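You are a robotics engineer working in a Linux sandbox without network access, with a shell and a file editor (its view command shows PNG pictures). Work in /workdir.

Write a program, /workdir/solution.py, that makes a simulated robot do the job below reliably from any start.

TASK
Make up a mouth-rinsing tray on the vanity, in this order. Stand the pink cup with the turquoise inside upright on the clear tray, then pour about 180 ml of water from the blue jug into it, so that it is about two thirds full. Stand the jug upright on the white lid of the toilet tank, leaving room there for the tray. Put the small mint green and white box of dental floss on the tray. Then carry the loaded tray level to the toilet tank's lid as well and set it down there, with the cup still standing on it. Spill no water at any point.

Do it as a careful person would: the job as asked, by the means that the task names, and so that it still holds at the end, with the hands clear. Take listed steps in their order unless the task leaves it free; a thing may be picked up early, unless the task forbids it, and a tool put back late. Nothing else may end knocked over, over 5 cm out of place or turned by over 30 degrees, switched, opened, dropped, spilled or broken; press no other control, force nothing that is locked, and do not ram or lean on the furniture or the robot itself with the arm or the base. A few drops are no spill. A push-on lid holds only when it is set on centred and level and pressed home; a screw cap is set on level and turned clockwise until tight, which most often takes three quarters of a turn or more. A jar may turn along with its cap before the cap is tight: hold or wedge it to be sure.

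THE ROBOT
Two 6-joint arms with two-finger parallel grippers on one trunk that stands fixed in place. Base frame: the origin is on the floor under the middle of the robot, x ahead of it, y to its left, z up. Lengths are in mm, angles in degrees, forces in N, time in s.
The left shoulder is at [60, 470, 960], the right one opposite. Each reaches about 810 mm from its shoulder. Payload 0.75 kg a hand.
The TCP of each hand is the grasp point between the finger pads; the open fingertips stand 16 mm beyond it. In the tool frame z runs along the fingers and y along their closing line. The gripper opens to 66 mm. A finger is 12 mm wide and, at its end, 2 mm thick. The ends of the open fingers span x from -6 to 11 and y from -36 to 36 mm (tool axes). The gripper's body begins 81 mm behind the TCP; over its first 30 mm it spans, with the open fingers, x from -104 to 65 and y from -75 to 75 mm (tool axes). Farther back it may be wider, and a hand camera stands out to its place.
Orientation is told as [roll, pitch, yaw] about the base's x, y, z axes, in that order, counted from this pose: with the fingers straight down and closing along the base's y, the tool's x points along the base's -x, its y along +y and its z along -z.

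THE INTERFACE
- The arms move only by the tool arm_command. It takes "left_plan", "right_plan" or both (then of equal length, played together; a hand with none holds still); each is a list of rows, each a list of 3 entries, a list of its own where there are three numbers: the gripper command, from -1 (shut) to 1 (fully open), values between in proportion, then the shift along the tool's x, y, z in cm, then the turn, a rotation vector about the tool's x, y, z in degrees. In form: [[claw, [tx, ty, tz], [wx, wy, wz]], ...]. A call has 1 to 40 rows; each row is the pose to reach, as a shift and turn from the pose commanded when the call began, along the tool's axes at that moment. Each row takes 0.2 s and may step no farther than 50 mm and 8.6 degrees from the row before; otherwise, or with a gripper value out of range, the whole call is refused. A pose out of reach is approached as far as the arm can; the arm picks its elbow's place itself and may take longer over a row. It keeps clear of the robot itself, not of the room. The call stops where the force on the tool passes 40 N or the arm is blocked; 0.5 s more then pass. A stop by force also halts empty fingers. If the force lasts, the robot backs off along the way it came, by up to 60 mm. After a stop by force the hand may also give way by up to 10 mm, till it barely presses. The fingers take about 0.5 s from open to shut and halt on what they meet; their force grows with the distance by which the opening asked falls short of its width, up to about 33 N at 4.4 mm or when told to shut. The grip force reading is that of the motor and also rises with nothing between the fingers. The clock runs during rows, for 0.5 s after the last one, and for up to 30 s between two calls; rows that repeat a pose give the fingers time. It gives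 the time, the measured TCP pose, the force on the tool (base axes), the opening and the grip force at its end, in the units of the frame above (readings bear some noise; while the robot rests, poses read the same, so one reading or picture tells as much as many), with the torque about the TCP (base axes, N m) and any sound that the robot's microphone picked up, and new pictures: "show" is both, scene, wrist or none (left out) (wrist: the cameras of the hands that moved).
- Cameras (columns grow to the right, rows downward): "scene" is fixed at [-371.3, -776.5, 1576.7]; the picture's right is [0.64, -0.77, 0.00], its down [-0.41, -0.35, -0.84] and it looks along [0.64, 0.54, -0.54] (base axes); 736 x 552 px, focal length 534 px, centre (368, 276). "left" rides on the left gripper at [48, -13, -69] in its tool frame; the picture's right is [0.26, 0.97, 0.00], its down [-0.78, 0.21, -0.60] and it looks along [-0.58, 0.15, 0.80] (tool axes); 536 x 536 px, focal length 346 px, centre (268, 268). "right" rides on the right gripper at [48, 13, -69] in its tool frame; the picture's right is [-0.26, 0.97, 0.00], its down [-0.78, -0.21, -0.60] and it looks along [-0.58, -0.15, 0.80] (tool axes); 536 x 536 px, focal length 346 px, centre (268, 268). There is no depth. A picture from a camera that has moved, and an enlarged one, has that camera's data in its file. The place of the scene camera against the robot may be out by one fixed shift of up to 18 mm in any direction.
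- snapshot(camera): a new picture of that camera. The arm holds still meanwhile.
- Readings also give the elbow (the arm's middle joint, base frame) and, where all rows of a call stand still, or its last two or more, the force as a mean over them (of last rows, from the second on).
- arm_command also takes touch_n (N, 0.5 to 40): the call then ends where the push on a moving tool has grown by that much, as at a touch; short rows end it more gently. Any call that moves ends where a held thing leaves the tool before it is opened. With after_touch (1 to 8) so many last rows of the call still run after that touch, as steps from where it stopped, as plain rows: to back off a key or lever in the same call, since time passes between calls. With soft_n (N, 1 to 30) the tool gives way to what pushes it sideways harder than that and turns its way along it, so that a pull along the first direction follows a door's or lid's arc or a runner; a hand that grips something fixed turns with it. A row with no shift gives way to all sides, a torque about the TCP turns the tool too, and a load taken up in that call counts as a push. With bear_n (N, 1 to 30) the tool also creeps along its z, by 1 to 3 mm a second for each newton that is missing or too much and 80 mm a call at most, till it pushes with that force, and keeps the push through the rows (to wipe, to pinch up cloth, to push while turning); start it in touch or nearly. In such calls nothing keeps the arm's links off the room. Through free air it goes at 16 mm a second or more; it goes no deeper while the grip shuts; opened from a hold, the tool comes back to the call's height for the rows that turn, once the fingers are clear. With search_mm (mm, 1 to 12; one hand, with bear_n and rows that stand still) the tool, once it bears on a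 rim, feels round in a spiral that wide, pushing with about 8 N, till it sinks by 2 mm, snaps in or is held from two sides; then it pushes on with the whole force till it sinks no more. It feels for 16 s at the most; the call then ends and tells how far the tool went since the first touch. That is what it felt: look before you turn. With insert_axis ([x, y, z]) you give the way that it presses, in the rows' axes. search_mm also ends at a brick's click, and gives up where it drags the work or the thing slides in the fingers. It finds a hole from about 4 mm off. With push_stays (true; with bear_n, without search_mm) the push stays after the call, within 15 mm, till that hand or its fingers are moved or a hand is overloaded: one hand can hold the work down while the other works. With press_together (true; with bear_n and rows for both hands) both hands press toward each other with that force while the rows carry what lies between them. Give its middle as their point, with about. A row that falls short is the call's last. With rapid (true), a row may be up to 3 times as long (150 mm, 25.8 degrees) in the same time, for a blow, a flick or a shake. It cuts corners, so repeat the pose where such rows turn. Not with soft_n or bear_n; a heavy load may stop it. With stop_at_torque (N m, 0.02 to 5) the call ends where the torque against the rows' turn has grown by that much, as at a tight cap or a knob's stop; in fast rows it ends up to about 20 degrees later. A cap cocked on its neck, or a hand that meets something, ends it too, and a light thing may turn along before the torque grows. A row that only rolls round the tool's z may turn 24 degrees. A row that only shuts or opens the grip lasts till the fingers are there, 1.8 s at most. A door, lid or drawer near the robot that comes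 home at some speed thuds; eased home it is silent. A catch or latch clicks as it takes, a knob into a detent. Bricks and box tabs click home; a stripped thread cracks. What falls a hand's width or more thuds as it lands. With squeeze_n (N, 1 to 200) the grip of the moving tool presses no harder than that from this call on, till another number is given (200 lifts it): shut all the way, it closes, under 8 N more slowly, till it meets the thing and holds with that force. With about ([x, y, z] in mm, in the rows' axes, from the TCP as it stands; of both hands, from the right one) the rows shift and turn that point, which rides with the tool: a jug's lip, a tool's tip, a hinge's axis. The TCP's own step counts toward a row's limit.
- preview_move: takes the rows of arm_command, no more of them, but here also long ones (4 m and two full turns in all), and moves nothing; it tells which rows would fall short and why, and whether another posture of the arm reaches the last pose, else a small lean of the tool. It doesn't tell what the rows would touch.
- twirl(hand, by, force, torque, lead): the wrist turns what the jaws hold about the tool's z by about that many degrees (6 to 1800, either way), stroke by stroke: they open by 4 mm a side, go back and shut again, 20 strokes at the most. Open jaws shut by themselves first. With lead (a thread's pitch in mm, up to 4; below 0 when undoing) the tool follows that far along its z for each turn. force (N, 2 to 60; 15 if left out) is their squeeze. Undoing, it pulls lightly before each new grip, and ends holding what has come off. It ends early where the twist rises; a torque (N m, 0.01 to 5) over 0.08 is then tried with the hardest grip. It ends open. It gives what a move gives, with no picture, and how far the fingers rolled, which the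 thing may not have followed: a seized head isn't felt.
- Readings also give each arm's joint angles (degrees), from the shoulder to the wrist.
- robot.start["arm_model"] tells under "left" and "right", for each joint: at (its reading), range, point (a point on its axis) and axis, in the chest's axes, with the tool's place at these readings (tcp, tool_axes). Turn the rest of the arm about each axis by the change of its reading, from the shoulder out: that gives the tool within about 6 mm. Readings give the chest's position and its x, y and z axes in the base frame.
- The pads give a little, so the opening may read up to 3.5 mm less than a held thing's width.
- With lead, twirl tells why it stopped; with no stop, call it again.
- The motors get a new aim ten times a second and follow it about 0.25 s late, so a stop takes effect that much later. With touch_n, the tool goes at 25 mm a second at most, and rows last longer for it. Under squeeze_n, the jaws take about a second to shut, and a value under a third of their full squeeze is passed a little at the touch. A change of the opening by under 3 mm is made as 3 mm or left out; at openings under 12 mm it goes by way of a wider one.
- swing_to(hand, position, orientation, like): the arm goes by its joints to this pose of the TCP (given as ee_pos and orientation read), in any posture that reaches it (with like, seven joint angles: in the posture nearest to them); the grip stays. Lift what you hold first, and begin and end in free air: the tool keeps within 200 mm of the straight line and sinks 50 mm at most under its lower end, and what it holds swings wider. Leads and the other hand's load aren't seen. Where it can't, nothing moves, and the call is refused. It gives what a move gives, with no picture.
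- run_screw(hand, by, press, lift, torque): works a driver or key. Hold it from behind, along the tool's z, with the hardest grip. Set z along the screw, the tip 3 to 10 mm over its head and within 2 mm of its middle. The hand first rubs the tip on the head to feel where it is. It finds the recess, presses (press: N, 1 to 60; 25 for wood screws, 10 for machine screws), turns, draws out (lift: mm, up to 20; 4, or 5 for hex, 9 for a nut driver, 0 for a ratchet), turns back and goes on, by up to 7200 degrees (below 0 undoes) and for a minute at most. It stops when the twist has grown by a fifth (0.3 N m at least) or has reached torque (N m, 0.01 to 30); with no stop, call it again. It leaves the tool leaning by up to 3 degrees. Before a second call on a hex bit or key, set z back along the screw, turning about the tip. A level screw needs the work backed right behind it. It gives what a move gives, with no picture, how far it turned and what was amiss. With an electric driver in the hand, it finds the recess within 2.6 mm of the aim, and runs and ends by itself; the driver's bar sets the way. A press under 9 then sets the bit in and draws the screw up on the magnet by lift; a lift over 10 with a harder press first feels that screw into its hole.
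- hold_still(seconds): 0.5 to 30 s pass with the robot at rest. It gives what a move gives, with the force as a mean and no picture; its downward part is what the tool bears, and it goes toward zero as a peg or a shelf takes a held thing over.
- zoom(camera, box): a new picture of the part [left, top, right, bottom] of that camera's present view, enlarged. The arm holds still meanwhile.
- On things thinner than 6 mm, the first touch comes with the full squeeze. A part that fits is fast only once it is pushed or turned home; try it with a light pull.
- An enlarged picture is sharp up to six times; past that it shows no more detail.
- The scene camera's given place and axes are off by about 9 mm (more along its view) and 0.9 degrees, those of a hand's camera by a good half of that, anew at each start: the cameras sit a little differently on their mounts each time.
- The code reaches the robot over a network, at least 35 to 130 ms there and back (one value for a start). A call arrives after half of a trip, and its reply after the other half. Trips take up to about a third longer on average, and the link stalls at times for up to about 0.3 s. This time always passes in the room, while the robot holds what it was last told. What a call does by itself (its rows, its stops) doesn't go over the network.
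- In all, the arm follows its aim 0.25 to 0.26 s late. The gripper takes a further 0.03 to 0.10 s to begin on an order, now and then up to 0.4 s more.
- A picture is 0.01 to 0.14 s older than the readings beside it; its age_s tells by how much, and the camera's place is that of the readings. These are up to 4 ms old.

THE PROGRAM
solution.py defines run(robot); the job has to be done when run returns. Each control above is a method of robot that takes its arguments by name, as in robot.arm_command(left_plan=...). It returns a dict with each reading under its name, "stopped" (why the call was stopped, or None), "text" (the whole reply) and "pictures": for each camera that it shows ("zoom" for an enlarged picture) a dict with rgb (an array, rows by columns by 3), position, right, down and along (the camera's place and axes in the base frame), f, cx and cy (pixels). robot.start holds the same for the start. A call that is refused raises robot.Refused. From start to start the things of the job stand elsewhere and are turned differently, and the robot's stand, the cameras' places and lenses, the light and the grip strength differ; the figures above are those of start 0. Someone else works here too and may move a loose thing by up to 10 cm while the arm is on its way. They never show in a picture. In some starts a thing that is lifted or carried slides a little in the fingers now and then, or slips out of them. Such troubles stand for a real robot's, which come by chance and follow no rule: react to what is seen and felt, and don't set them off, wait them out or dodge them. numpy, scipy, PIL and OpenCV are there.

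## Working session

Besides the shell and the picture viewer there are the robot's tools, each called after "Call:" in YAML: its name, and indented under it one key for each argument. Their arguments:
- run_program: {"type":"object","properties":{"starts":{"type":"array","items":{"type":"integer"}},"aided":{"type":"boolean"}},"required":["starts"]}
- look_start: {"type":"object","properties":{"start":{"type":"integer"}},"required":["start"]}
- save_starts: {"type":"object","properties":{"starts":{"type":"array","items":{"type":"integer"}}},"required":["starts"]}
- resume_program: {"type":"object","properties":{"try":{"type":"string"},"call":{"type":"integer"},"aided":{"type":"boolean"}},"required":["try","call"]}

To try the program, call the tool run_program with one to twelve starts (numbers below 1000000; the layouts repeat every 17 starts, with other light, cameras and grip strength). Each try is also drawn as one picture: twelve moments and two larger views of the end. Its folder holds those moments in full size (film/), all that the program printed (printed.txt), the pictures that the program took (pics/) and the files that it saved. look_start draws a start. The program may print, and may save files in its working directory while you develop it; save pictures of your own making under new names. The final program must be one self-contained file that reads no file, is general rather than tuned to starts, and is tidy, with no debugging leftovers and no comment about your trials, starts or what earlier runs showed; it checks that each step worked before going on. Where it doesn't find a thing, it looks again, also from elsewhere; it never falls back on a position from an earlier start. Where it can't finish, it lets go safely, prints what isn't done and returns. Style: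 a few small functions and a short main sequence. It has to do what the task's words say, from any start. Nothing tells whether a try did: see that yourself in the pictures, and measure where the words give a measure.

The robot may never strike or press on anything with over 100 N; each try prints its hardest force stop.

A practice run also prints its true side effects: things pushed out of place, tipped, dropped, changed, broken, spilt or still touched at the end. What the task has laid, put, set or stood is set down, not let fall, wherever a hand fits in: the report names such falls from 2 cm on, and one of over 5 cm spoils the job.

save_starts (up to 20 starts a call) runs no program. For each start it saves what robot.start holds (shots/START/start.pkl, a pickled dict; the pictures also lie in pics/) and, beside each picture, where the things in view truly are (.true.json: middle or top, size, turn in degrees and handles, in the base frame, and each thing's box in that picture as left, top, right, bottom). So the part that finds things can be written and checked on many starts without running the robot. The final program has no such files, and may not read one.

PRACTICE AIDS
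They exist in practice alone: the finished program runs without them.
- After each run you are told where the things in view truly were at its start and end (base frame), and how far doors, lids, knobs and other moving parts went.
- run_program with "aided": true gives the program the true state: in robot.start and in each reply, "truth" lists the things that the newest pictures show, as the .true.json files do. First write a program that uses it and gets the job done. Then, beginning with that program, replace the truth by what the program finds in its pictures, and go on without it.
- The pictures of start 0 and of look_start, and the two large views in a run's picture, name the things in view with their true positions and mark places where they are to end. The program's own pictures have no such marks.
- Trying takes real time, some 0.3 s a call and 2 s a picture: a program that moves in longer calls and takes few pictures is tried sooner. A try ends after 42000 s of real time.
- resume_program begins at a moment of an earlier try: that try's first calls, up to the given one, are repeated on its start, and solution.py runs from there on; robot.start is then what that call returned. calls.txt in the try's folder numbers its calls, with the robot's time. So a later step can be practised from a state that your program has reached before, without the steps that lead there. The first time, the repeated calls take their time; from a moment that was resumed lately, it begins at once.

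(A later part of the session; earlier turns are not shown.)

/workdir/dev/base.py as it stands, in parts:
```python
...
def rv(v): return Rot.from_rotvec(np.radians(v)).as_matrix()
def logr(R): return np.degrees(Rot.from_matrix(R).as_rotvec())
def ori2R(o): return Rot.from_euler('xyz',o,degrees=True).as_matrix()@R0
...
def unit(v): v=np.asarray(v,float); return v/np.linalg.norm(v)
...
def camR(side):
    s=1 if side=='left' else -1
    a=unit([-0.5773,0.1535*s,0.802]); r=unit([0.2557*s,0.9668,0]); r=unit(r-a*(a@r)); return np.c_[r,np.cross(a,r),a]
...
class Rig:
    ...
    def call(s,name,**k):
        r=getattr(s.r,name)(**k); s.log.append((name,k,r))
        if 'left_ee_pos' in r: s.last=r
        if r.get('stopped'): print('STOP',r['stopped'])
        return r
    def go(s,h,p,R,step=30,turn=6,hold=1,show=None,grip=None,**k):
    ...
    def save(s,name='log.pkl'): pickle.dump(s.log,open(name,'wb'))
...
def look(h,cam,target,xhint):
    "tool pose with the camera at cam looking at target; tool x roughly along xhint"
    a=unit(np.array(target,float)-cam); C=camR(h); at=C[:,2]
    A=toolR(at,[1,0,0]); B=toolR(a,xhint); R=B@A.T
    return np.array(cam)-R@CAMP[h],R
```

View /workdir/pics/m.png

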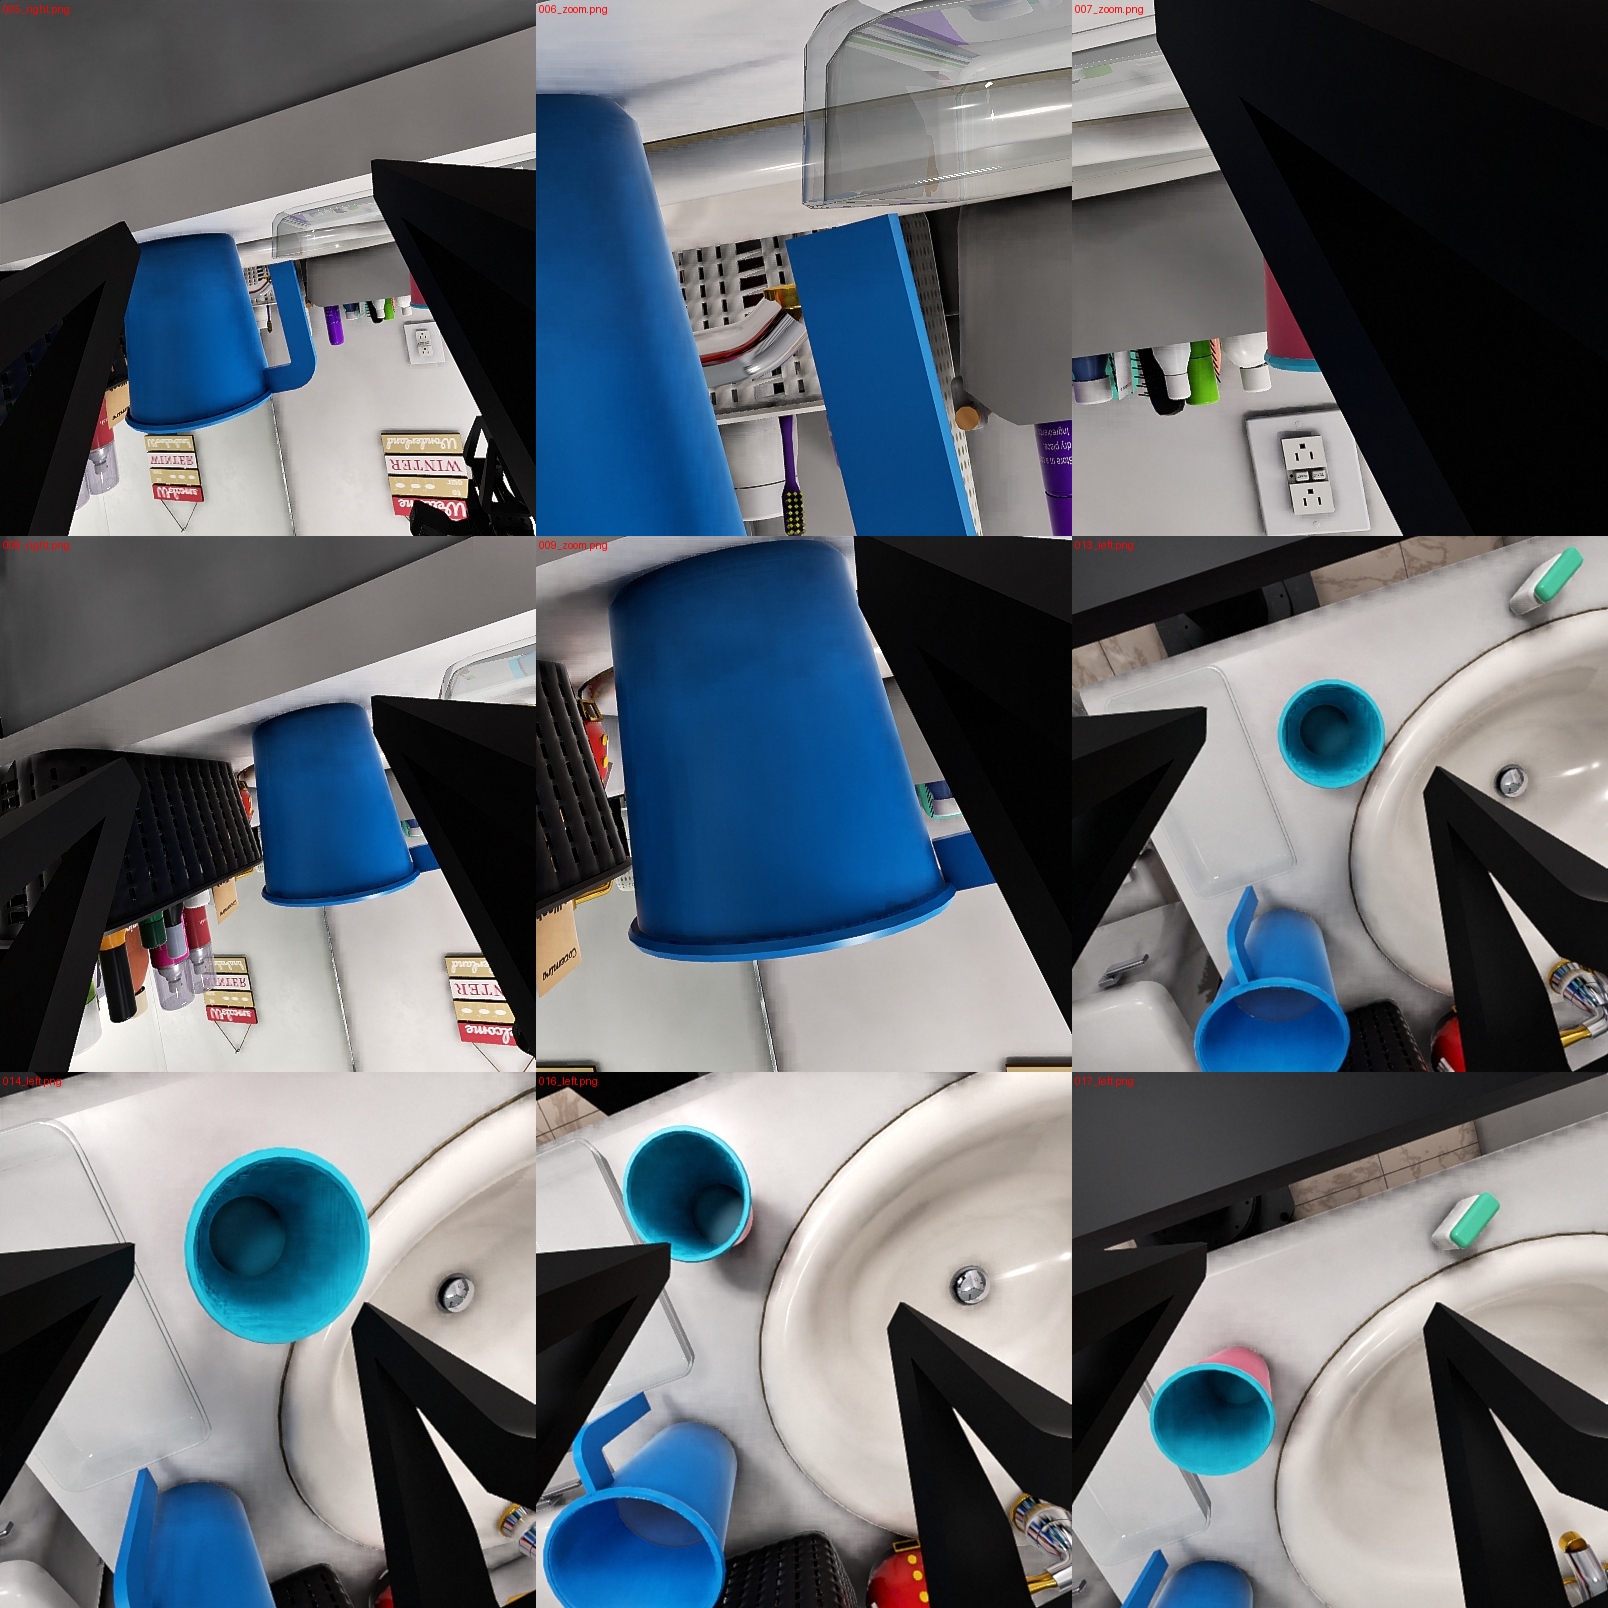

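```bash
cd /workdir; cat >> dev/base.py <<'E'
SH={'left':np.array([60.,470,960]),'right':np.array([60.,-470,960])}
def Rx(a): return rv([a,0,0])
def Ry(a): return rv([0,a,0])
def Rz(a): return rv([0,0,a])
def chain(h,q):
    "joint points, axes, tcp, R for 6 joints"
    s=1 if h=='right' else -1
    A=Rz(s*q[0]); B=A@Ry(q[1]); C=B@Ry(q[2]-90); D=C@Rx(s*q[3]); E=D@Ry(q[4]); F=E@Rx(s*q[5])
    S=SH[h]; el=S+B@[60,0,300]; wr=el+C@[300,0,0]; p=wr+E@[200,0,0]
    R=F@np.array([[0,0,1],[0,1,0],[-1,0,0.]])
    return [S,S,el,wr,wr,wr],[s*A[:,2],A[:,1],A[:,1],s*C[:,0],D[:,1],s*E[:,0]],p,R
def q6(r,h): return np.delete(np.array(r[h+'_joint angles']),2)
LIM=np.array([[-175,175],[-104,70],[2,178],[-175,175],[-105,126],[-175,175.]])
def ik(h,p,R):
    s=1 if h=='right' else -1
    w=np.array(p)-200*R[:,2]-SH[h]; az=np.degrees(np.arctan2(w[1],w[0])); r=np.hypot(w[0],w[1]); d=np.linalg.norm(w); a=np.hypot(60,300)
    if d>a+300: return None
    off=np.degrees(np.arctan2(60,300))
    q2=np.degrees(np.arctan2(r,w[2])-np.arccos((a*a+d*d-300**2)/(2*a*d)))-off
    q3=180-np.degrees(np.arccos((a*a+300**2-d*d)/(2*a*300)))+off
    M=(Rz(az)@Ry(q2+q3-90)).T@R@np.array([[0,0,1],[0,1,0],[-1,0,0.]]).T
    e=Rot.from_matrix(M).as_euler('XYX',degrees=True)
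    return np.array([s*az,q2,q3,s*e[0],e[1],s*e[2]])
def margin(h,p,R):
    q=ik(h,p,R)
    if q is None: return -99
    return min((q-LIM[:,0]).min(),(LIM[:,1]-q).min(),q[2]-22,q[4]-5)
E
cat > dev/vis.py <<'E'
import numpy as np, cv2
from scipy.optimize import least_squares
from scipy.ndimage import map_coordinates, gaussian_filter1d
from base import *
class Cam:
    def __init__(s,pic):
        s.rgb=pic['rgb']; s.p=np.array(pic['position'],float)
        s.R=Rot.from_matrix(np.c_[pic['right'],pic['down'],pic['along']]).as_matrix(); s.f=pic['f']; s.c=np.array([pic['cx'],pic['cy']])-.5
    def proj(s,P,x=None):
        p,R=(s.p,s.R) if x is None else (s.p+x[:3],rv(x[3:6])@s.R)
        d=(np.asarray(P)-p)@R; return s.c+s.f*d[...,:2]/np.maximum(d[...,2:],1)
    def ray(s,uv):
        uv=np.asarray(uv,float); d=np.concatenate([(uv-s.c)/s.f,np.ones(uv.shape[:-1]+(1,))],-1); return d@s.R.T
    def hit(s,uv,z):
        d=s.ray(uv); return s.p+d*((z-s.p[2])/d[...,2:])
PH=np.linspace(0,2*np.pi,96,endpoint=False)
def ring(r,z): return np.c_[r*np.cos(PH),r*np.sin(PH),np.full(len(PH),z)]
def verts(parts): return [np.vstack([ring(r,z) for r,z in p]) for p in parts]
def outline(cam,V,x=None,sp=4):
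    "samples (part,i0,i1,t), uv, outward normals of the union of convex parts"
    H=[];U=[]
    for v in V:
        uv=cam.proj(v,x).astype(np.float32); U.append(uv); H.append(cv2.convexHull(uv,returnPoints=False)[:,0])
    out=[];UV=[];N=[]
    for k,(h,uv) in enumerate(zip(H,U)):
        a=uv[h]; b=np.roll(a,-1,0); L=np.linalg.norm(b-a,axis=1); c=np.r_[0,np.cumsum(L)]; ss=np.arange(0,c[-1],max(sp,c[-1]/400))
        i=np.searchsorted(c,ss,'right')-1; t=(ss-c[i])/L[i]; pt=a[i]+(b-a)[i]*t[:,None]; d=(b-a)[i]/L[i,None]; n=np.c_[d[:,1],-d[:,0]]
        n*=np.sign(((pt-a.mean(0))*n).sum(1))[:,None]
        for j in range(len(ss)):
            if all(cv2.pointPolygonTest(U[m][H[m]],tuple(map(float,pt[j])),True)<-1 for m in range(len(V)) if m!=k):
                out.append((k,h[i[j]],h[(i[j]+1)%len(h)],t[j])); UV.append(pt[j]); N.append(n[j])
    return np.array(out),np.array(UV),np.array(N)
def pts(V,S):
    off=np.r_[0,np.cumsum([len(v) for v in V])]; W=np.vstack(V); o=off[S[:,0].astype(int)]
    return W[o+S[:,1].astype(int)]*(1-S[:,3:])+W[o+S[:,2].astype(int)]*S[:,3:]
def search(F,bad,uv,n,rng,thr):
    t=np.arange(-rng-2,rng+2.01,.5); P=uv[:,None]+n[:,None]*t[None,:,None]
    prof=map_coordinates(F,[P[...,1],P[...,0]],order=1,mode='nearest'); b=map_coordinates(bad,[P[...,1],P[...,0]],order=0,cval=1)
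    g=-gaussian_filter1d(prof,1.6,axis=1,order=1)*2; g[:,:3]=0; g[:,-3:]=0
    i=np.clip(g.argmax(1),1,len(t)-2); k=np.arange(len(i)); y0,y1,y2=g[k,i-1],g[k,i],g[k,i+1]
    d=t[i]+.25*(y0-y2)/np.minimum(y0-2*y1+y2,-1e-6)
    near=np.abs(t[None]-t[i][:,None])<=3
    ok=(y1>thr)&~((b>0)&near).any(1)&(b[:,len(t)//2]==0)&(np.abs(d)<rng)
    return uv+n*d[:,None],ok
def feats(rgb):
    f=rgb.astype(np.float32); R,G,B=f[...,0],f[...,1],f[...,2]
    dark=(f.max(2)<32).astype(np.uint8)
    return {'jug':np.maximum(B-R,0),'cup':np.abs(G-R),'bad':dark}
def cup_parts(s): return [[(s[0],0),(s[1],86)],[(38,90-s[2]),(38,90)]]
def jug_parts(s): return [[(s[0]-s[4],0),(s[0],s[4]),(s[1],121)],[(s[3],125-s[2]),(s[3],125)]]
E
cat > dev/fit1.py <<'E'
import sys; sys.path.insert(0,'/workdir/dev')
from vis import *
import pickle
pics=[]
for run in ('002','003'):
    for n,k,r in pickle.load(open(f'/workdir/runs/{run}_start1/log.pkl','rb')):
        for h,p in r.get('pictures',{}).items():
            if h in('left','right'): pics.append((h,p,r))
sh=np.array([27,36,3, 42,51,3,54.5,3.])
def models(sh): return {'cup':[v+[313,99,780] for v in verts(cup_parts(sh[:3]))],'jug':[v+[521,-20,780] for v in verts(jug_parts(sh[3:]))]}
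cams=[Cam(p) for h,p,r in pics]; F=[feats(c.rgb) for c in cams]; X=np.zeros((len(cams),6))
def measure(c,f,x,M,rng):
    O=[]
    for k,V in M.items():
        if (V[0].mean(0)-c.p)@c.R[:,2]<60: continue
        S,uv,n=outline(c,V,x); m,ok=search(f[k],f['bad'],uv,n,rng,6); O.append((k,S[ok],m[ok],n[ok]))
    return O
def res(c,x,M,O,s=1): return np.concatenate([((c.proj(pts(M[k],S),x)-m)*n).sum(1) for k,S,m,n in O]+[x[:3]/15*s,x[3:]/4*s])
for rng in (40,30,20,12,8,5,3,3,3):
    M=models(sh); OO=[]
    for i,c in enumerate(cams):
        O=measure(c,F[i],X[i],M,rng); OO.append(O)
        X[i]=least_squares(lambda x:res(c,x,M,O,max(1,rng/4)),X[i],loss='cauchy',f_scale=rng/4).x
    if rng<=8:
        def f(z):
            M=models(z[:8]); return np.concatenate([res(c,z[8+6*i:14+6*i],M,OO[i]) for i,c in enumerate(cams)]+[(z[:8]-sh)*.3])
        z=least_squares(f,np.r_[sh,X.ravel()],loss='cauchy',f_scale=rng/5,max_nfev=8).x; sh=z[:8]; X=z[8:].reshape(-1,6); print(sh.round(2))
M=models(sh); fs=[]
for i,c in enumerate(cams):
    h,p,r=pics[i]; O=OO[i]; e=res(c,X[i],M,O)
    tcp=np.array(r[h+'_ee_pos']); dt=X[i][:3]+(rv(X[i][3:])-np.eye(3))@(tcp-c.p)
    print(i,h,[len(o[1]) for o in O],np.median(abs(e)).round(2),'cam',X[i].round(1),'tcp',dt.round(1),q6(r,h).round(0))
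    im=cv2.cvtColor(c.rgb,cv2.COLOR_RGB2BGR)
    for k,V in M.items():
        for u in outline(c,V,X[i])[1]: cv2.circle(im,tuple(np.round(u).astype(int)),1,(0,255,255),-1)
    cv2.imwrite(f'/tmp/f{i:02d}.png',im)
E
python3 dev/fit1.py; python3 - <<'E'
import sys; sys.path.insert(0,'/workdir/dev')
from base import *
for n,k,r in pickle.load(open('/workdir/runs/003_start1/log.pkl','rb'))[::3]:
  for h in ('left','right'):
    if h+'_ee_pos' in r:
        _,_,p,R=chain(h,q6(r,h)); print(h,(p-r[h+'_ee_pos']).round(1),logr(R@ori2R(r[h+'_orientation']).T).round(2),(ik(h,p,R)-q6(r,h)).round(2))
E
```

```text
[26.53 37.46  2.94 44.64 55.35  2.9  58.92  2.39]
[26.87 37.24  2.84 44.69 55.45  2.65 59.34  2.49]
[26.81 37.32  3.29 44.72 55.57  2.72 59.25  2.31]
[26.79 37.34  2.52 44.72 55.55  2.41 59.26  2.39]
[26.82 37.3   3.37 44.71 55.61  2.56 59.29  2.29]
0 right [0, 5] 0.09 cam [  0.5  -1.4  -0.4  -0.8  -0.2 -10.9] tcp [ -2.5 -11.3   0. ] [38. -2. 89.  0. 93. 38.]
1 left [46, 27] 0.17 cam [ 1.6  7.6  3.  -0.  -0.4  1.4] tcp [1.8 8.7 3.3] [ 60.  17.  55.   0. 108.  60.]
2 left [63, 0] 0.11 cam [ 2.2 -2.1  1.1  1.8 -0.2  1.1] tcp [2.1 1.1 1.8] [45. -8. 96.  0. 93. 45.]
3 right [32, 91] 0.11 cam [ 5.2 -0.8  1.4  0.6  2.9  2.2] tcp [0.4 1.2 0.1] [51. 17. 87. -0. 77. -8.]
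4 right [125, 3] 0.11 cam [1.7 1.1 0.9 0.2 2.7 1.6] tcp [-2.9  1.6  0.5] [ 55.  29.  84.  -0.  68. -34.]
5 right [66, 4] 0.11 cam [14.8  8.2 -5.1 -0.5  2.6  4.4] tcp [ 7.9  8.4 -6. ] [ 53.  29.  92.  -0.  60. -37.]
6 right [70, 42] 0.14 cam [5.2 4.2 3.2 1.7 0.9 1.7] tcp [2.3 5.5 5.4] [ 35.   7. 120.  38.  42. -81.]
7 right [65, 48] 0.23 cam [ 9.9  5.1  3.1  3.  -1.4  0.5] tcp [9.4 5.8 7.8] [  29.   21.  129.   86.   38. -137.]
8 right [9, 102] 0.24 cam [ 7.3  3.5 -0.8  3.5 -1.4  0.8] tcp [6.4 4.6 4.8] [  25.   22.  116.   73.   38. -115.]
9 right [20, 100] 0.13 cam [5.9 0.7 1.5 0.7 2.3 2.5] tcp [1.5 3.1 0.5] [ 42.  21.  74.   3.  76. -19.]
10 right [0, 125] 0.19 cam [ 6.1  2.9  1.4 -0.1  2.1  0.8] tcp [ 3.7  3.7 -0.8] [44. 34. 57.  0. 70. -1.]
11 right [0, 5] 0.09 cam [  0.5  -1.4  -0.4  -0.8  -0.2 -10.9] tcp [ -2.5 -11.3   0. ] [38. -2. 89.  0. 93. 38.]
12 left [46, 27] 0.17 cam [ 1.6  7.6  3.  -0.  -0.4  1.4] tcp [1.8 8.7 3.3] [ 60.  17.  55.   0. 108.  60.]
13 right [30, 87] 0.16 cam [ 6.7  3.6 -1.   2.6 -0.6  1.3] tcp [5.2 5.4 2.8] [  26.   14.  123.   57.   34. -100.]
14 right [9, 93] 0.14 cam [11.   4.5  2.5  2.8 -2.1 -0.1] tcp [11.3  4.7  7.5] [  24.   27.  126.   99.   40. -146.]
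15 right [0, 122] 0.16 cam [25.6  1.7  2.9  2.9 -1.7  3.9] tcp [20.3  4.1  7.8] [  17.   30.  110.   81.   42. -124.]
16 left [85, 66] 0.12 cam [ 0.6  4.8 -1.2  1.  -1.3  1.2] tcp [ 2.4  6.6 -0.8] [ 53.  41.  34.  12. 125.  25.]
17 left [150, 46] 0.13 cam [ 1.6  4.5  1.5  1.1 -1.3  0.5] tcp [3.3 6.3 2.4] [ 57.  41.  56.   2. 103.  26.]
18 left [78, 98] 0.28 cam [-0.9  3.5  0.5  1.5 -1.1  1.3] tcp [0.8 6.  0.6] [ 41.  40.  43.  11. 118.   8.]
19 left [86, 38] 0.18 cam [ 3.1  3.7  1.7  1.5 -0.9  0.5] tcp [4.5 6.  2.1] [ 51.  13.  89.   9. 101.  18.]
left [ 0.1 -0.1 -0.1] [-0.01  0.    0.  ] [ 0.  0. -0. -0.  0. -0.]
right [0.2 0.1 0.2] [-0.03  0.06  0.1 ] [-0. -0. -0.  0.  0. -0.]
left [ 0.3 -0.3 -0.2] [ 0.01  0.04 -0.01] [-0. -0.  0.  0.  0. -0.]
right [ 0.3  0.2 -0.7] [-0.11  0.07  0.02] [ 0.  0.  0.  0. -0. -0.]
left [-0.  -0.4 -0.4] [ 0.01  0.04 -0.01] [ 0. -0. -0.  0.  0.  0.]
right [ 0.4  0.1 -0.2] [-0.09  0.01 -0.03] [-0.  0.  0. -0. -0. -0.]
left [ 0.2 -0.3 -0.7] [ 0.05  0.09 -0.02] [-0.  0.  0. -0. -0. -0.]
right [ 0.5  0.  -0.3] [-0.    0.11 -0.  ] [ 0.  0. -0. -0.  0.  0.]
```

```bash
cd /workdir; cat >> dev/base.py <<'E'
def play(g,h,poses,hold=2,**k):
    while poses:
        part,poses=poses[:38],poses[38:]
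        if not poses: part=part+[part[-1]]*hold
        p0,Ra=g.cmd[h]
        rows=[[g.grip[h],list(Ra.T@(p-p0)/10),list(logr(Ra.T@R))] for p,R in part]
        r=g.call('arm_command',**{h+'_plan':rows},**({} if poses else k)); g.cmd[h]=part[-1]
        if 'out of reach' in r['text']: print([l for l in r['text'].split('\n') if 'reach' in l])
    return r
def jpath(h,q0,q1,step=35,turn=7):
    for n in range(2,200):
        P=[chain(h,q0+(q1-q0)*i/n)[2:] for i in range(n+1)]
        if all(np.linalg.norm(a[0]-b[0])<step and np.linalg.norm(logr(a[1].T@b[1]))<turn for a,b in zip(P,P[1:])): return P[1:]
HAND=np.array([[x,y,z] for x in(-104,65) for y in(-75,75) for z in(-81,-130)]+[[0,36,16],[0,-36,16]])
def safe(p,R):
    W=p+HAND@R.T
    return (W[:,2]>925).all() and ((W[:,0]<600)|(W[:,2]>1010)).all() and (W[:,0]<740).all() and ((W[:,0]>200)|(W[:,2]>960)).all()
E
cat > solution.py <<'E'
import sys,os
sys.path.insert(0,'/workdir/dev')
from base import *
def run(robot):
    g=Rig(robot); rng=np.random.default_rng(1)
    T={t['name']:np.array(t['centre'],float) for t in robot.start['truth'] if 'centre' in t} if isinstance(robot.start['truth'],list) else None
    mid=(T['rinsing cup']+T['bath jug'])/2
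    try:
        park={'left':([280,400,1100],ori2R([0,0,0])),'right':([330,-450,1100],ori2R([0,0,0]))}
        for h,o in (('right','left'),('left','right')):
            g.go(o,*park[o])
            for i in range(22):
                while True:
                    cam=np.array([rng.uniform(180,550),rng.uniform(-330,100) if h=='right' else rng.uniform(-50,330),rng.uniform(960,1200)])
                    a=rng.uniform(0,7); p,R=look(h,cam,mid+rng.normal(0,20,3),[np.cos(a),np.sin(a),0])
                    if margin(h,p,R)<8 or not safe(p,R) or np.linalg.norm(cam-mid)>400: continue
                    d=(np.array([T['rinsing cup'],T['bath jug']])-cam)@R@camR(h); uv=d[:,:2]/d[:,2:]*346
                    if abs(uv).max()>210 or ((uv[:,1]>-80)&(abs(uv[:,0])>110)).any(): continue
                    q0,q1=ik(h,*g.cmd[h]),ik(h,p,R)
                    if abs(q1[3])>110: continue
                    P=jpath(h,q0,q1)
                    if all(safe(*x) for x in P): break
                play(g,h,P,show='wrist')
            play(g,h,jpath(h,ik(h,*g.cmd[h]),ik(h,*park[h])))
    finally:
        g.save()
E
python3 -c "
import pickle
L=pickle.load(open('runs/003_start1/log.pkl','rb')); t=L[0][2]['truth']; print(type(t), str(t)[:300])"
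```

```text
<class 'list'> [{'name': 'rinsing cup', 'centre': [313.0, 99.0, 825.0], 'size': [76.0, 76.0, 90.0], 'yaw': -13.0, 'tilt': 0, 'foot_top_z': [780.0, 870.0]}, {'name': 'clear tray', 'top': [330.0, -20.0, 783.0], 'size': [170.0, 80.0], 'yaw': 0.0}, {'name': 'bath jug', 'centre': [500.0, -20.0, 843.0], 'size': [151.0, 
```

Call:
run_program:
  starts: [1,4]
  aided: true

```text
start 1: the program ran to its end; ended at 270 s after 56 calls; force stops 0; side effects: none; picture: runs/004_start1/film.png
truly, at the start (base frame, mm): rinsing cup middle [313.0, 99.0, 825.0], turned -13.0 degrees; clear tray top [330.0, -20.0, 783.0], turned 0.0 degrees; bath jug middle [500.0, -20.0, 843.0], turned 180.0 degrees; toilet tank lid top [676.0, -493.0, 720.0], turned -90.0 degrees; dental floss box middle [252.0, 318.0, 798.0], turned 123.0 degrees; clear tray middle [330.0, -20.0, 794.0], turned 0.0 degrees; floss box lid middle [252.0, 318.0, 822.0], turned to -0.0 degrees (shut 0.0, open 140.0); argan oil bottle cap middle [666.0, -108.0, 941.0], turned -90.0 degrees; aloe gel bottle cap middle [702.0, -119.0, 967.0], turned -90.0 degrees; tea tree oil bottle cap middle [670.0, -64.0, 924.0], turned -90.0 degrees; argan oil bottle middle [666.0, -108.0, 872.0], turned -90.0 degrees; nail remover bottle cap middle [656.0, -19.0, 906.0], turned -90.0 degrees; aloe gel bottle middle [702.0, -119.0, 880.0], turned -90.0 degrees; serum bottle cap middle [687.0, -21.0, 947.0], turned -90.0 degrees; micellar water bottle cap middle [735.0, -94.0, 975.0], turned -90.0 degrees
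truly, at the end (base frame, mm): rinsing cup middle [313.0, 99.0, 825.0], turned -13.0 degrees; clear tray top [330.0, -20.0, 783.0], turned 0.0 degrees; bath jug middle [500.0, -20.0, 843.0], turned 180.0 degrees; toilet tank lid top [676.0, -493.0, 720.0], turned -90.0 degrees; clear tray middle [330.0, -20.0, 794.0], turned 0.0 degrees; floss box lid middle [252.0, 318.0, 822.0], turned to -0.0 degrees (shut 0.0, open 140.0)
truly, parts that move: floss box lid turns from 0 (shut) to 140 (open) degrees: -0 at the start, -0 to -0 on the way, -0 at the end; body mist can button slides from 0 (shut) to 3 (open) mm: -0 at the start, -0 to -0 on the way, -0 at the end; basin stopper slides from 0 (shut) to 10 (open) mm: 0 at the start, 0 to 0 on the way, 0 at the end; basin cold tap turns from 0 (shut) to 80 (open) degrees: 0 at the start, 0 to 0 on the way, 0 at the end; soap dispenser pump slides from 0 (shut) to 14 (open) mm: -0 at the start, -0 to -0 on the way, -0 at the end
left to [ 280.  400. 1100.] err [ 1.3 -0.1 -1.7] [-0.6  0.6  0. ] F [10.9, -4.7, 8.8] q [16.9, -23.2, 0.0, 105.8, 0.8, 97.9, 16.9] w 66.1
right to [ 330. -450. 1100.] err [ 4.   0.7 -1.9] [ 0.4  0.4 -0.2] F [12.5, 2.6, 5.4] q [3.9, -15.4, 0.0, 99.1, 0.5, 96.7, 4.1] w 66.1

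start 4: the program ran to its end; ended at 224 s after 53 calls; force stops 0; side effects: none; picture: runs/004_start4/film.png
truly, at the start (base frame, mm): rinsing cup middle [268.0, 137.0, 825.0], turned -96.0 degrees; clear tray top [330.0, 30.0, 783.0], turned 0.0 degrees; bath jug middle [518.0, 27.0, 843.0], turned 86.0 degrees; toilet tank lid top [676.0, -443.0, 720.0], turned -90.0 degrees; dental floss box middle [312.0, 218.0, 798.0], turned -98.0 degrees; clear tray middle [330.0, 30.0, 794.0], turned 0.0 degrees; floss box lid middle [312.0, 218.0, 822.0], turned to -0.0 degrees (shut 0.0, open 140.0); argan oil bottle cap middle [666.0, -58.0, 941.0], turned -90.0 degrees; aloe gel bottle cap middle [702.0, -69.0, 967.0], turned -90.0 degrees; tea tree oil bottle cap middle [670.0, -14.0, 924.0], turned -90.0 degrees; nail remover bottle cap middle [656.0, 31.0, 906.0], turned -90.0 degrees; argan oil bottle middle [666.0, -58.0, 872.0], turned -90.0 degrees; aloe gel bottle middle [702.0, -69.0, 880.0], turned -90.0 degrees; serum bottle cap middle [687.0, 29.0, 947.0], turned -90.0 degrees; micellar water bottle cap middle [735.0, -44.0, 975.0], turned -90.0 degrees; tea tree oil bottle middle [670.0, -14.0, 856.0], turned -90.0 degrees
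truly, at the end (base frame, mm): rinsing cup middle [268.0, 137.0, 825.0], turned -96.0 degrees; clear tray top [330.0, 30.0, 783.0], turned 0.0 degrees; bath jug middle [518.0, 27.0, 843.0], turned 86.0 degrees; toilet tank lid top [676.0, -443.0, 720.0], turned -90.0 degrees; dental floss box middle [312.0, 218.0, 798.0], turned -98.0 degrees; clear tray middle [330.0, 30.0, 794.0], turned 0.0 degrees; floss box lid middle [312.0, 218.0, 822.0], turned to -0.0 degrees (shut 0.0, open 140.0); shower curtain middle [369.0, -876.0, 1088.0], its own corners [[792.0, -858.0, 190.0], [-205.0, -849.0, 197.0], [-88.0, -941.0, 1987.0], [763.0, -945.0, 1988.0]], 4% lying open
truly, parts that move: floss box lid turns from 0 (shut) to 140 (open) degrees: -0 at the start, -0 to -0 on the way, -0 at the end; body mist can button slides from 0 (shut) to 3 (open) mm: -0 at the start, -0 to -0 on the way, -0 at the end; basin stopper slides from 0 (shut) to 10 (open) mm: 0 at the start, 0 to 0 on the way, 0 at the end; soap dispenser pump slides from 0 (shut) to 14 (open) mm: -0 at the start, -0 to -0 on the way, -0 at the end; basin cold tap turns from 0 (shut) to 80 (open) degrees: 0 at the start, 0 to 0 on the way, 0 at the end
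left to [ 280.  400. 1100.] err [ 2.   0.1 -0.9] [-0.4  0.3  0.2] F [10.2, -4.2, 4.7] q [17.0, -23.3, 0.0, 105.8, 0.5, 97.7, 17.2] w 65.9
right to [ 330. -450. 1100.] err [1.3 0.5 0. ] [ 0.9  0.6 -0.1] F [12.7, 1.6, 4.7] q [3.6, -15.7, 0.0, 99.0, 1.0, 97.3, 3.8] w 65.9
```

```bash
cd /workdir; cat > dev/fit2.py <<'E'
import sys; sys.path.insert(0,'/workdir/dev')
from vis import *
import pickle
def cup_parts(s): return [[(s[0],0),(s[1],86)],[(s[3],s[4]-s[2]),(s[3],s[4])]]
def jug_parts(s): return [[(s[0]-s[4],0),(s[0],s[4]),(s[1],121)],[(s[3],s[5]-s[2]),(s[3],s[5])]]
SH0=np.array([26.8,37.3,3,38.5,90, 44.7,55.6,2.6,59.3,2.3,125])
def places(r):
    T={t['name']:t for t in r['truth'] if 'centre' in t}
    j=T['bath jug']; a=np.radians(j['yaw'])
    return {'cup':np.r_[T['rinsing cup']['centre'][:2],780],'jug':np.r_[np.array(j['centre'][:2])-21*np.array([np.cos(a),np.sin(a)]),780]}
def models(sh,P): return {'cup':[v+P['cup'] for v in verts(cup_parts(sh[:5]))],'jug':[v+P['jug'] for v in verts(jug_parts(sh[5:]))]}
def measure(c,f,x,M,rng):
    O=[]
    for k,V in M.items():
        if (V[0].mean(0)-c.p)@c.R[:,2]<60: continue
        S,uv,n=outline(c,V,x); m,ok=search(f[k],f['bad'],uv,n,rng,6); O.append((k,S[ok],m[ok],n[ok]))
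    return O
def res(c,x,M,O,s=1): return np.concatenate([((c.proj(pts(M[k],S),x)-m)*n).sum(1) for k,S,m,n in O]+[x[:3]/15*s,x[3:]/4*s])
def load(run):
    L=pickle.load(open(f'/workdir/runs/{run}/log.pkl','rb')); P=places(L[0][2]); out=[]
    for n,k,r in L[1:]:
        for h,p in r.get('pictures',{}).items():
            if h in('left','right'): out.append((h,p,r))
    return P,out
if __name__=='__main__':
  for run in sys.argv[1:]:
    P,pics=load(run); M=models(SH0,P); D=[]
    for i,(h,p,r) in enumerate(pics):
        c=Cam(p); f=feats(c.rgb); x=np.zeros(6)
        for rng in (40,30,30,20,12,8,5,3,3):
            O=measure(c,f,x,M,rng); s=least_squares(lambda x:res(c,x,M,O,max(.3,rng/4)),x,loss='cauchy',f_scale=rng/5); x=s.x
        e=res(c,x,M,O); tcp=np.array(r[h+'_ee_pos']); dt=x[:3]+(rv(x[3:])-np.eye(3))@(tcp-c.p)
        print(i,h,[len(o[1]) for o in O],np.median(abs(e)).round(2),'cam',x.round(1),'tcp',dt.round(1),q6(r,h).round(0))
        c.rgb=None; D.append((h,c,x,O,{k:v for k,v in r.items() if k!='pictures'}))
    pickle.dump((P,D),open(f'/tmp/{run}.pkl','wb'))
E
python3 dev/fit2.py 004_start1 004_start4 | head -44
```

```text
0 right [49, 99] 0.1 cam [10.7 -7.1 -3.   0.8  1.1  3.1] tcp [ 8.1 -6.8 -2.5] [ 40.  27.  60.  27.  59. 146.]
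1 right [83, 78] 0.19 cam [12.  -4.1  5.3  1.3  1.6  3.4] tcp [ 8.7 -0.7  5. ] [49. 31. 54. 27. 84. 55.]
2 right [67, 99] 0.16 cam [10.3  2.8  9.   3.7 -0.4  1.2] tcp [ 9.1  5.8 13.9] [ 18.  21.  98.  52.  86. -40.]
3 right [67, 74] 0.18 cam [17.7 -4.7  4.6  1.6 -0.2  1.5] tcp [16.9 -2.1  5.9] [ 45.   5. 114.  89.  29.  46.]
4 right [59, 57] 0.1 cam [ 11.5 -12.   -7.9  -2.3   2.8   0.9] tcp [  7.6 -14.9  -8.6] [  77.   41.   40.  -46.   81. -137.]
5 right [92, 65] 0.25 cam [ 8.4 -2.   5.1  1.4  2.   3.2] tcp [4.1 1.2 5. ] [50. 48. 37. 22. 97. 26.]
6 right [69, 73] 0.13 cam [11.2  1.7  8.8  2.8 -0.7  1.2] tcp [10.6  4.7 12.2] [ 32.  -4. 123.  66.  61. -14.]
7 right [82, 61] 0.11 cam [12.6 -1.3  4.3  0.   1.4  2.2] tcp [10.   0.5  3.2] [59. 11. 90. 23. 49. 57.]
8 right [70, 69] 0.16 cam [10.1 -9.8 -6.6 -2.6  3.1  0.1] tcp [  6.  -13.2  -9.2] [ 78.  18.  77. -53.  80. -75.]
9 right [62, 77] 0.14 cam [12.7 -3.   6.7  2.5  0.4  2.9] tcp [10.1  1.   8.5] [35. 13. 80. 48. 81. 37.]
10 right [72, 69] 0.12 cam [ 12.7 -11.8  -6.7  -2.6   2.2  -0.7] tcp [ 10.3 -15.6  -9.3] [ 81.   8.  97. -63.  66. -71.]
11 right [55, 115] 0.16 cam [ 3.4 -5.2 -3.5  1.1  1.7  3.4] tcp [-0.5 -6.7 -1.4] [  40.   39.   43.   16.   79. -151.]
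12 right [51, 115] 0.16 cam [ 8.5 -2.5 -1.6  1.7 -0.6  1.8] tcp [ 7.  -1.6  0.1] [ 24.   6. 109.  70.  34. 146.]
13 right [63, 88] 0.16 cam [14.3 -1.8  8.6  3.4 -1.2  1.1] tcp [14.4  1.8 12.4] [ 22.  14. 101.  71.  81.  14.]
14 right [57, 100] 0.16 cam [ 5.5 -6.2 -6.6 -0.5  3.2  2.5] tcp [-0.3 -7.  -6.9] [ 54.  20.  60. -22.  85. -95.]
15 right [63, 91] 0.12 cam [10.7 -9.2 -7.3 -1.6  1.1 -0.4] tcp [  9.8 -11.2  -9.1] [ 56. -12. 122. -48.  25. -83.]
16 right [61, 143] 0.15 cam [ 3.8 -4.8 -5.3  0.3  2.5  3.1] tcp [-1.5 -5.6 -4.1] [  44.   31.   48.   -4.   82. -118.]
17 right [54, 86] 0.16 cam [12.2 -5.7  5.   3.4 -1.5  1.9] tcp [12.2 -2.6  7.4] [21. 30. 70. 75. 87. 72.]
18 right [56, 130] 0.17 cam [ 3.4 -4.6 -5.3  0.6  2.5  2.9] tcp [-1.8 -5.1 -3.9] [  40.   26.   58.   -2.   78. -117.]
19 right [40, 127] 0.21 cam [ 7.4 -3.  -2.   2.2 -0.8  1.7] tcp [ 6.1 -2.   0.1] [ 19.  18. 100.  67.  44. 147.]
20 right [45, 128] 0.14 cam [ 3.3 -0.9 -2.2  1.5  0.6  2.3] tcp [ 0.2 -0.6 -0.2] [  24.    7.   99.   33.   49. -148.]
21 right [91, 65] 0.12 cam [12.3 -4.3  1.5 -0.5  2.   3.6] tcp [10.  -3.1  0.5] [61. 44. 30. 11. 89. 96.]
22 left [90, 55] 0.13 cam [ 6.6  2.6  3.3  2.1  0.4 -0.2] tcp [6.  4.5 0.9] [ 29.   3. 106.  18.  66. -69.]
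23 left [64, 51] 0.2 cam [ 3.5  0.6  5.4  1.  -1.   1.4] tcp [5.  2.9 5.9] [ 69.  25.  48. -12. 118.   9.]
24 left [72, 33] 0.11 cam [ 3.2 -5.3  9.4  0.3 -1.4  0.5] tcp [ 5.1 -4.5 10.3] [ 84.   2. 104. -47.  85. -27.]
25 left [73, 67] 0.14 cam [ 2.3 -5.   9.6  1.2 -0.5  0.4] tcp [ 3.3 -3.5  8.6] [ 52. -22. 126. -37.  38. -78.]
26 left [50, 114] 0.17 cam [ 1.9 -4.5  3.3  1.4  0.9 -0.2] tcp [ 0.8 -3.   2.2] [ 19.  11.  99.  52.  41. 161.]
27 left [58, 133] 0.23 cam [-1.7 -6.6  4.2  1.4  0.2 -0.1] tcp [-2.  -4.9  3.1] [ 31.   8. 101.  39.  29. 160.]
28 left [94, 45] 0.12 cam [ 3.6 -1.6  7.   0.8 -1.4  1. ] tcp [5.6 0.1 7.8] [ 69.  38.  50. -30. 110. -26.]
29 left [62, 102] 0.15 cam [ 2.1 -6.3  5.9  1.5 -0.5  1. ] tcp [ 3.2 -4.5  5. ] [  45.   11.   74.   -6.   62. -141.]
30 left [77, 41] 0.17 cam [8.  1.  3.9 2.1 0.5 0.1] tcp [7.6 3.1 1.7] [ 26.   5.  96.  12.  73. -88.]
31 left [50, 133] 0.25 cam [ 2.1 -6.   5.2  1.8 -0.1  0.6] tcp [ 2.6 -4.   4. ] [  34.    9.   86.   11.   55. -157.]
32 left [54, 111] 0.14 cam [ 3.5 -6.4  5.2  1.7 -0.3  0.9] tcp [ 4.4 -4.5  4.2] [  39.   26.   58.    0.   71. -146.]
33 left [93, 79] 0.2 cam [ 2.2 -9.6  5.6  1.4 -1.7  1.1] tcp [ 4.4 -7.7  5.7] [  62.   44.   41.  -33.   97. -120.]
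34 left [11, 96] 0.23 cam [12.5  4.6  1.3  1.5  0.5 -5.2] tcp [8.7 6.9 0.5] [ 24.   4. 103.  64.  55.  82.]
35 left [59, 104] 0.13 cam [ 3.1 -7.2  6.2  1.5 -0.7  1.3] tcp [ 4.6 -5.3  5.5] [  49.   25.   50.  -14.   84. -133.]
36 left [59, 37] 0.15 cam [-0.  -8.4  7.2  0.5 -2.   1.1] tcp [ 2.6 -7.1  8.5] [ 82.  38.  42. -54. 116. -75.]
37 left [68, 43] 0.11 cam [ 5.1 -2.1  7.   1.2 -1.1  1.1] tcp [ 7.  -0.1  7. ] [ 65.  15.  71. -22.  98. -36.]
38 left [94, 110] 0.16 cam [ 1.9  5.4 -2.6  1.9  1.  -0.4] tcp [ 0.5  7.2 -4.8] [ 16.  26.  83.  43.  98. -31.]
39 left [75, 53] 0.11 cam [ 6.3 -2.2  7.1  1.6 -0.7  0.8] tcp [ 7.8 -0.   6. ] [ 54.   2.  92. -15.  78. -56.]
40 left [72, 115] 0.16 cam [-4.6 -4.9  3.1  1.1  0.8 -0.5] tcp [-5.9 -3.5  2.2] [ 14.   2. 116.  80.  50.  95.]
41 left [95, 53] 0.19 cam [ 4.1 -0.6  6.9  0.7 -1.3  1.2] tcp [6.  1.1 7.7] [ 70.  38.  45. -26. 115. -20.]
42 left [60, 77] 0.15 cam [-8.9 -2.3 -0.8  0.8  0.5 -0.8] tcp [-10.2  -1.5  -1.6] [ 26.  -6. 131.  94.  52.  36.]
43 left [114, 39] 0.15 cam [ 5.1  1.7  5.   1.  -1.1  0.4] tcp [6.5 3.2 5.3] [ 68.  20.  81. -15.  84.   1.]Exception ignored on flushing sys.stdout:
BrokenPipeError: [Errno 32] Broken pipe
```

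```bash
cd /workdir; python3 dev/fit2.py 004_start4 >/dev/null; cat > dev/fit3.py <<'E'
import sys; sys.path.insert(0,'/workdir/dev')
from fit2 import *
np.set_printoptions(linewidth=200,suppress=True)
def grav(h,q):
    J,A,p,R=chain(h,q); m=[(1,(J[1]+J[2])/2,.8),(2,J[2]*.6+J[3]*.4,.35),(3,J[2]*.2+J[3]*.8,.4),(4,J[3]+R[:,2]*40,.1),(5,J[3]+R[:,2]*100-R[:,0]*15,.55)]
    return np.array([sum(np.cross(c-J[j],[0,0,-9.81e-3*w])@A[j] for k,c,w in m if k>=j) for j in range(6)])
GR={'off':(6,2.),'mount_t':(3,5.),'mount_r':(3,.6),'comp':(6,1.),'play':(6,.5),'base_t':(3,3),'base_r':(3,.5),'len':(3,2),'gain':(6,.5),'dir':(6,.3)}
def unpack(z,use):
    o={k:np.zeros(n) for k,(n,s) in GR.items()}; i=0
    for k in use: o[k]=z[i:i+GR[k][0]]; i+=GR[k][0]
    return o
def campose(h,c,r,o):
    q=q6(r,h); t=r['tau']
    J,A,p0,Ra=r['ch']
    J,A,p,R=chain(h,q+o['off']+o['comp']*t+o['play']*np.tanh(t/.03)+o['gain']*q/57.3+o['dir']*r['dir'])
    p=p+o['len'][0]*unit(J[2]-J[1])+o['len'][1]*unit(J[3]-J[2])+o['len'][2]*R[:,2]
    B=rv(o['base_r']); p=SH[h]+B@(p-SH[h])+o['base_t']; R=B@R
    cp=Ra.T@(c.p-p0); cR=Ra.T@c.R
    return np.r_[p+R@(cp+o['mount_t'])-c.p,logr(R@rv(o['mount_r'])@cR@c.R.T)]
if __name__=='__main__':
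  for run in sys.argv[1:]:
    P,D=pickle.load(open(f'/tmp/{run}.pkl','rb')); M=models(SH0,P)
    for h in('right','left'):
        E=[d for d in D if d[0]==h]; prev=None
        for d in E:
            q=q6(d[4],h); d[4]['tau']=grav(h,q); d[4]['ch']=chain(h,q); d[4]['dir']=np.sign(q-prev) if prev is not None else np.zeros(6); prev=q
        PT=[[(pts(M[k],S),m,n) for k,S,m,n in d[3]] for d in E]
        base=['off','mount_t','mount_r']
        for use in (base,base+['comp'],base+['play'],base+['comp','play'],base+['comp','play','base_t','base_r','len'],base+['comp','play','gain'],base+['comp','play','dir'],list(GR)):
            sig=np.concatenate([[GR[k][1]]*GR[k][0] for k in use])
            def f(z):
                o=unpack(z,use); e=[]
                for d,pt in zip(E,PT):
                    x=campose(h,d[1],d[4],o); e+=[((d[1].proj(p,x)-m)*n).sum(1) for p,m,n in pt]
                return np.concatenate(e+[z/sig])
            s=least_squares(f,np.zeros(len(sig)),loss='soft_l1',f_scale=.5,max_nfev=25); e=s.fun[:-len(sig)]
            print(run,h,use[3:],'med %.2f p90 %.2f'%(np.median(abs(e)),np.percentile(abs(e),90)))
            if len(use) in(5,10): print('    ',{k:v.round(2).tolist() for k,v in unpack(s.x,use).items() if k in use})
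E
time python3 dev/fit3.py 004_start1 004_start4
```

```text
004_start1 right [] med 0.71 p90 1.76
004_start1 right ['comp'] med 0.50 p90 1.37
004_start1 right ['play'] med 0.60 p90 1.64
004_start1 right ['comp', 'play'] med 0.50 p90 1.37
     {'off': [-1.26, 1.2, -0.66, 2.51, 1.93, -8.51], 'mount_t': [-4.58, 8.13, 2.56], 'mount_r': [0.56, -0.28, 4.82], 'comp': [0.0, -0.12, -0.07, -0.38, -0.73, 0.31], 'play': [0.0, 0.05, -0.03, -0.03, -0.01, 0.02]}
004_start1 right ['comp', 'play', 'base_t', 'base_r', 'len'] med 0.22 p90 0.61
004_start1 right ['comp', 'play', 'gain'] med 0.41 p90 1.12
004_start1 right ['comp', 'play', 'dir'] med 0.46 p90 1.27
004_start1 right ['comp', 'play', 'base_t', 'base_r', 'len', 'gain', 'dir'] med 0.21 p90 0.56
     {'off': [-0.44, -0.21, -0.41, 2.51, 1.71, -2.97], 'mount_t': [-4.82, 3.72, 3.73], 'mount_r': [0.31, -0.08, -0.36], 'comp': [-0.0, 0.08, 0.02, 0.21, -0.01, -0.46], 'play': [-0.0, -0.01, -0.33, -0.04, 0.02, 0.06], 'base_t': [6.88, -4.65, 4.83], 'base_r': [-0.01, 0.51, -0.07], 'len': [0.59, 0.81, 0.35], 'gain': [-0.1, -0.38, 0.13, -0.02, 0.03, -0.0], 'dir': [0.0, 0.0, 0.01, 0.02, -0.01, 0.01]}
004_start1 left [] med 0.42 p90 1.19
004_start1 left ['comp'] med 0.32 p90 0.86
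004_start1 left ['play'] med 0.40 p90 1.16
004_start1 left ['comp', 'play'] med 0.31 p90 0.82
     {'off': [0.41, 0.93, -0.33, -1.67, 0.38, 1.03], 'mount_t': [3.26, 6.7, -4.23], 'mount_r': [0.66, 0.12, -0.0], 'comp': [0.0, -0.08, -0.03, -0.77, -0.5, 8.11], 'play': [-0.0, 0.04, -0.02, 0.03, 0.04, -0.38]}
004_start1 left ['comp', 'play', 'base_t', 'base_r', 'len'] med 0.23 p90 0.58
004_start1 left ['comp', 'play', 'gain'] med 0.30 p90 0.72
004_start1 left ['comp', 'play', 'dir'] med 0.27 p90 0.73
004_start1 left ['comp', 'play', 'base_t', 'base_r', 'len', 'gain', 'dir'] med 0.22 p90 0.56
     {'off': [0.38, 0.3, 0.31, -1.6, 0.35, 1.06], 'mount_t': [3.54, 5.7, -2.82], 'mount_r': [0.46, 0.07, 0.06], 'comp': [-0.0, -0.02, -0.07, -0.02, 0.03, 3.57], 'play': [-0.0, 0.02, 0.02, 0.02, -0.01, -0.19], 'base_t': [0.19, -1.21, 1.76], 'base_r': [0.16, 0.04, -0.02], 'len': [1.24, 1.14, -0.29], 'gain': [-0.09, 0.02, -0.05, 0.03, -0.01, -0.01], 'dir': [-0.0, -0.02, -0.0, 0.01, 0.0, 0.02]}
004_start4 right [] med 0.42 p90 1.11
004_start4 right ['comp'] med 0.37 p90 1.03
004_start4 right ['play'] med 0.41 p90 1.11
004_start4 right ['comp', 'play'] med 0.36 p90 1.03
     {'off': [-0.54, 0.21, -0.11, 0.91, 1.13, -5.69], 'mount_t': [-4.61, -7.26, 13.43], 'mount_r': [-0.6, -0.04, 0.6], 'comp': [-0.0, -0.06, 0.02, 0.16, 0.1, -0.31], 'play': [-0.0, 0.01, -0.01, -0.04, -0.03, 0.03]}
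004_start4 right ['comp', 'play', 'base_t', 'base_r', 'len'] med 0.30 p90 0.87
004_start4 right ['comp', 'play', 'gain'] med 0.32 p90 0.91
004_start4 right ['comp', 'play', 'dir'] med 0.34 p90 0.97
004_start4 right ['comp', 'play', 'base_t', 'base_r', 'len', 'gain', 'dir'] med 0.29 p90 0.78
     {'off': [-0.76, -0.74, 0.88, 0.88, 1.14, -5.43], 'mount_t': [-4.68, -7.76, 10.38], 'mount_r': [-0.4, 0.15, -0.06], 'comp': [0.0, 0.1, -0.26, 0.04, 0.03, -0.36], 'play': [-0.0, -0.28, 0.04, -0.02, -0.01, 0.15], 'base_t': [-0.58, 3.87, 2.08], 'base_r': [-0.22, 0.66, -0.04], 'len': [-0.94, -0.13, 0.9], 'gain': [-0.05, -0.47, 0.04, 0.04, 0.06, -0.04], 'dir': [0.0, 0.01, 0.01, -0.02, -0.03, 0.01]}
004_start4 left [] med 1.05 p90 2.96
004_start4 left ['comp'] med 0.58 p90 1.76
004_start4 left ['play'] med 1.00 p90 2.77
004_start4 left ['comp', 'play'] med 0.57 p90 1.75
     {'off': [0.72, -2.29, 1.83, 0.2, -3.45, 1.53], 'mount_t': [6.41, -0.56, -5.74], 'mount_r': [0.47, -0.18, -0.39], 'comp': [0.0, 0.2, -0.08, 1.06, 0.33, 0.03], 'play': [-0.0, -0.06, 0.06, 0.03, 0.03, 0.09]}
004_start4 left ['comp', 'play', 'base_t', 'base_r', 'len'] med 0.32 p90 0.83
004_start4 left ['comp', 'play', 'gain'] med 0.50 p90 1.24
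004_start4 left ['comp', 'play', 'dir'] med 0.57 p90 1.64
004_start4 left ['comp', 'play', 'base_t', 'base_r', 'len', 'gain', 'dir'] med 0.30 p90 0.80
     {'off': [0.35, 0.29, 1.08, 0.12, -3.19, 1.79], 'mount_t': [5.87, -1.11, -3.48], 'mount_r': [0.05, -0.21, 0.14], 'comp': [0.0, -0.14, -0.19, -0.31, -0.21, 0.25], 'play': [-0.0, 0.01, 0.05, 0.04, 0.02, -0.0], 'base_t': [-8.4, 3.11, 0.85], 'base_r': [0.21, 0.39, -0.02], 'len': [1.7, -0.35, -0.45], 'gain': [-0.08, 0.28, -0.25, -0.09, -0.07, 0.02], 'dir': [0.01, 0.05, 0.02, 0.01, 0.01, -0.01]}
real	1m36.980s
user	2m18.922s
sys	0m0.345s
```

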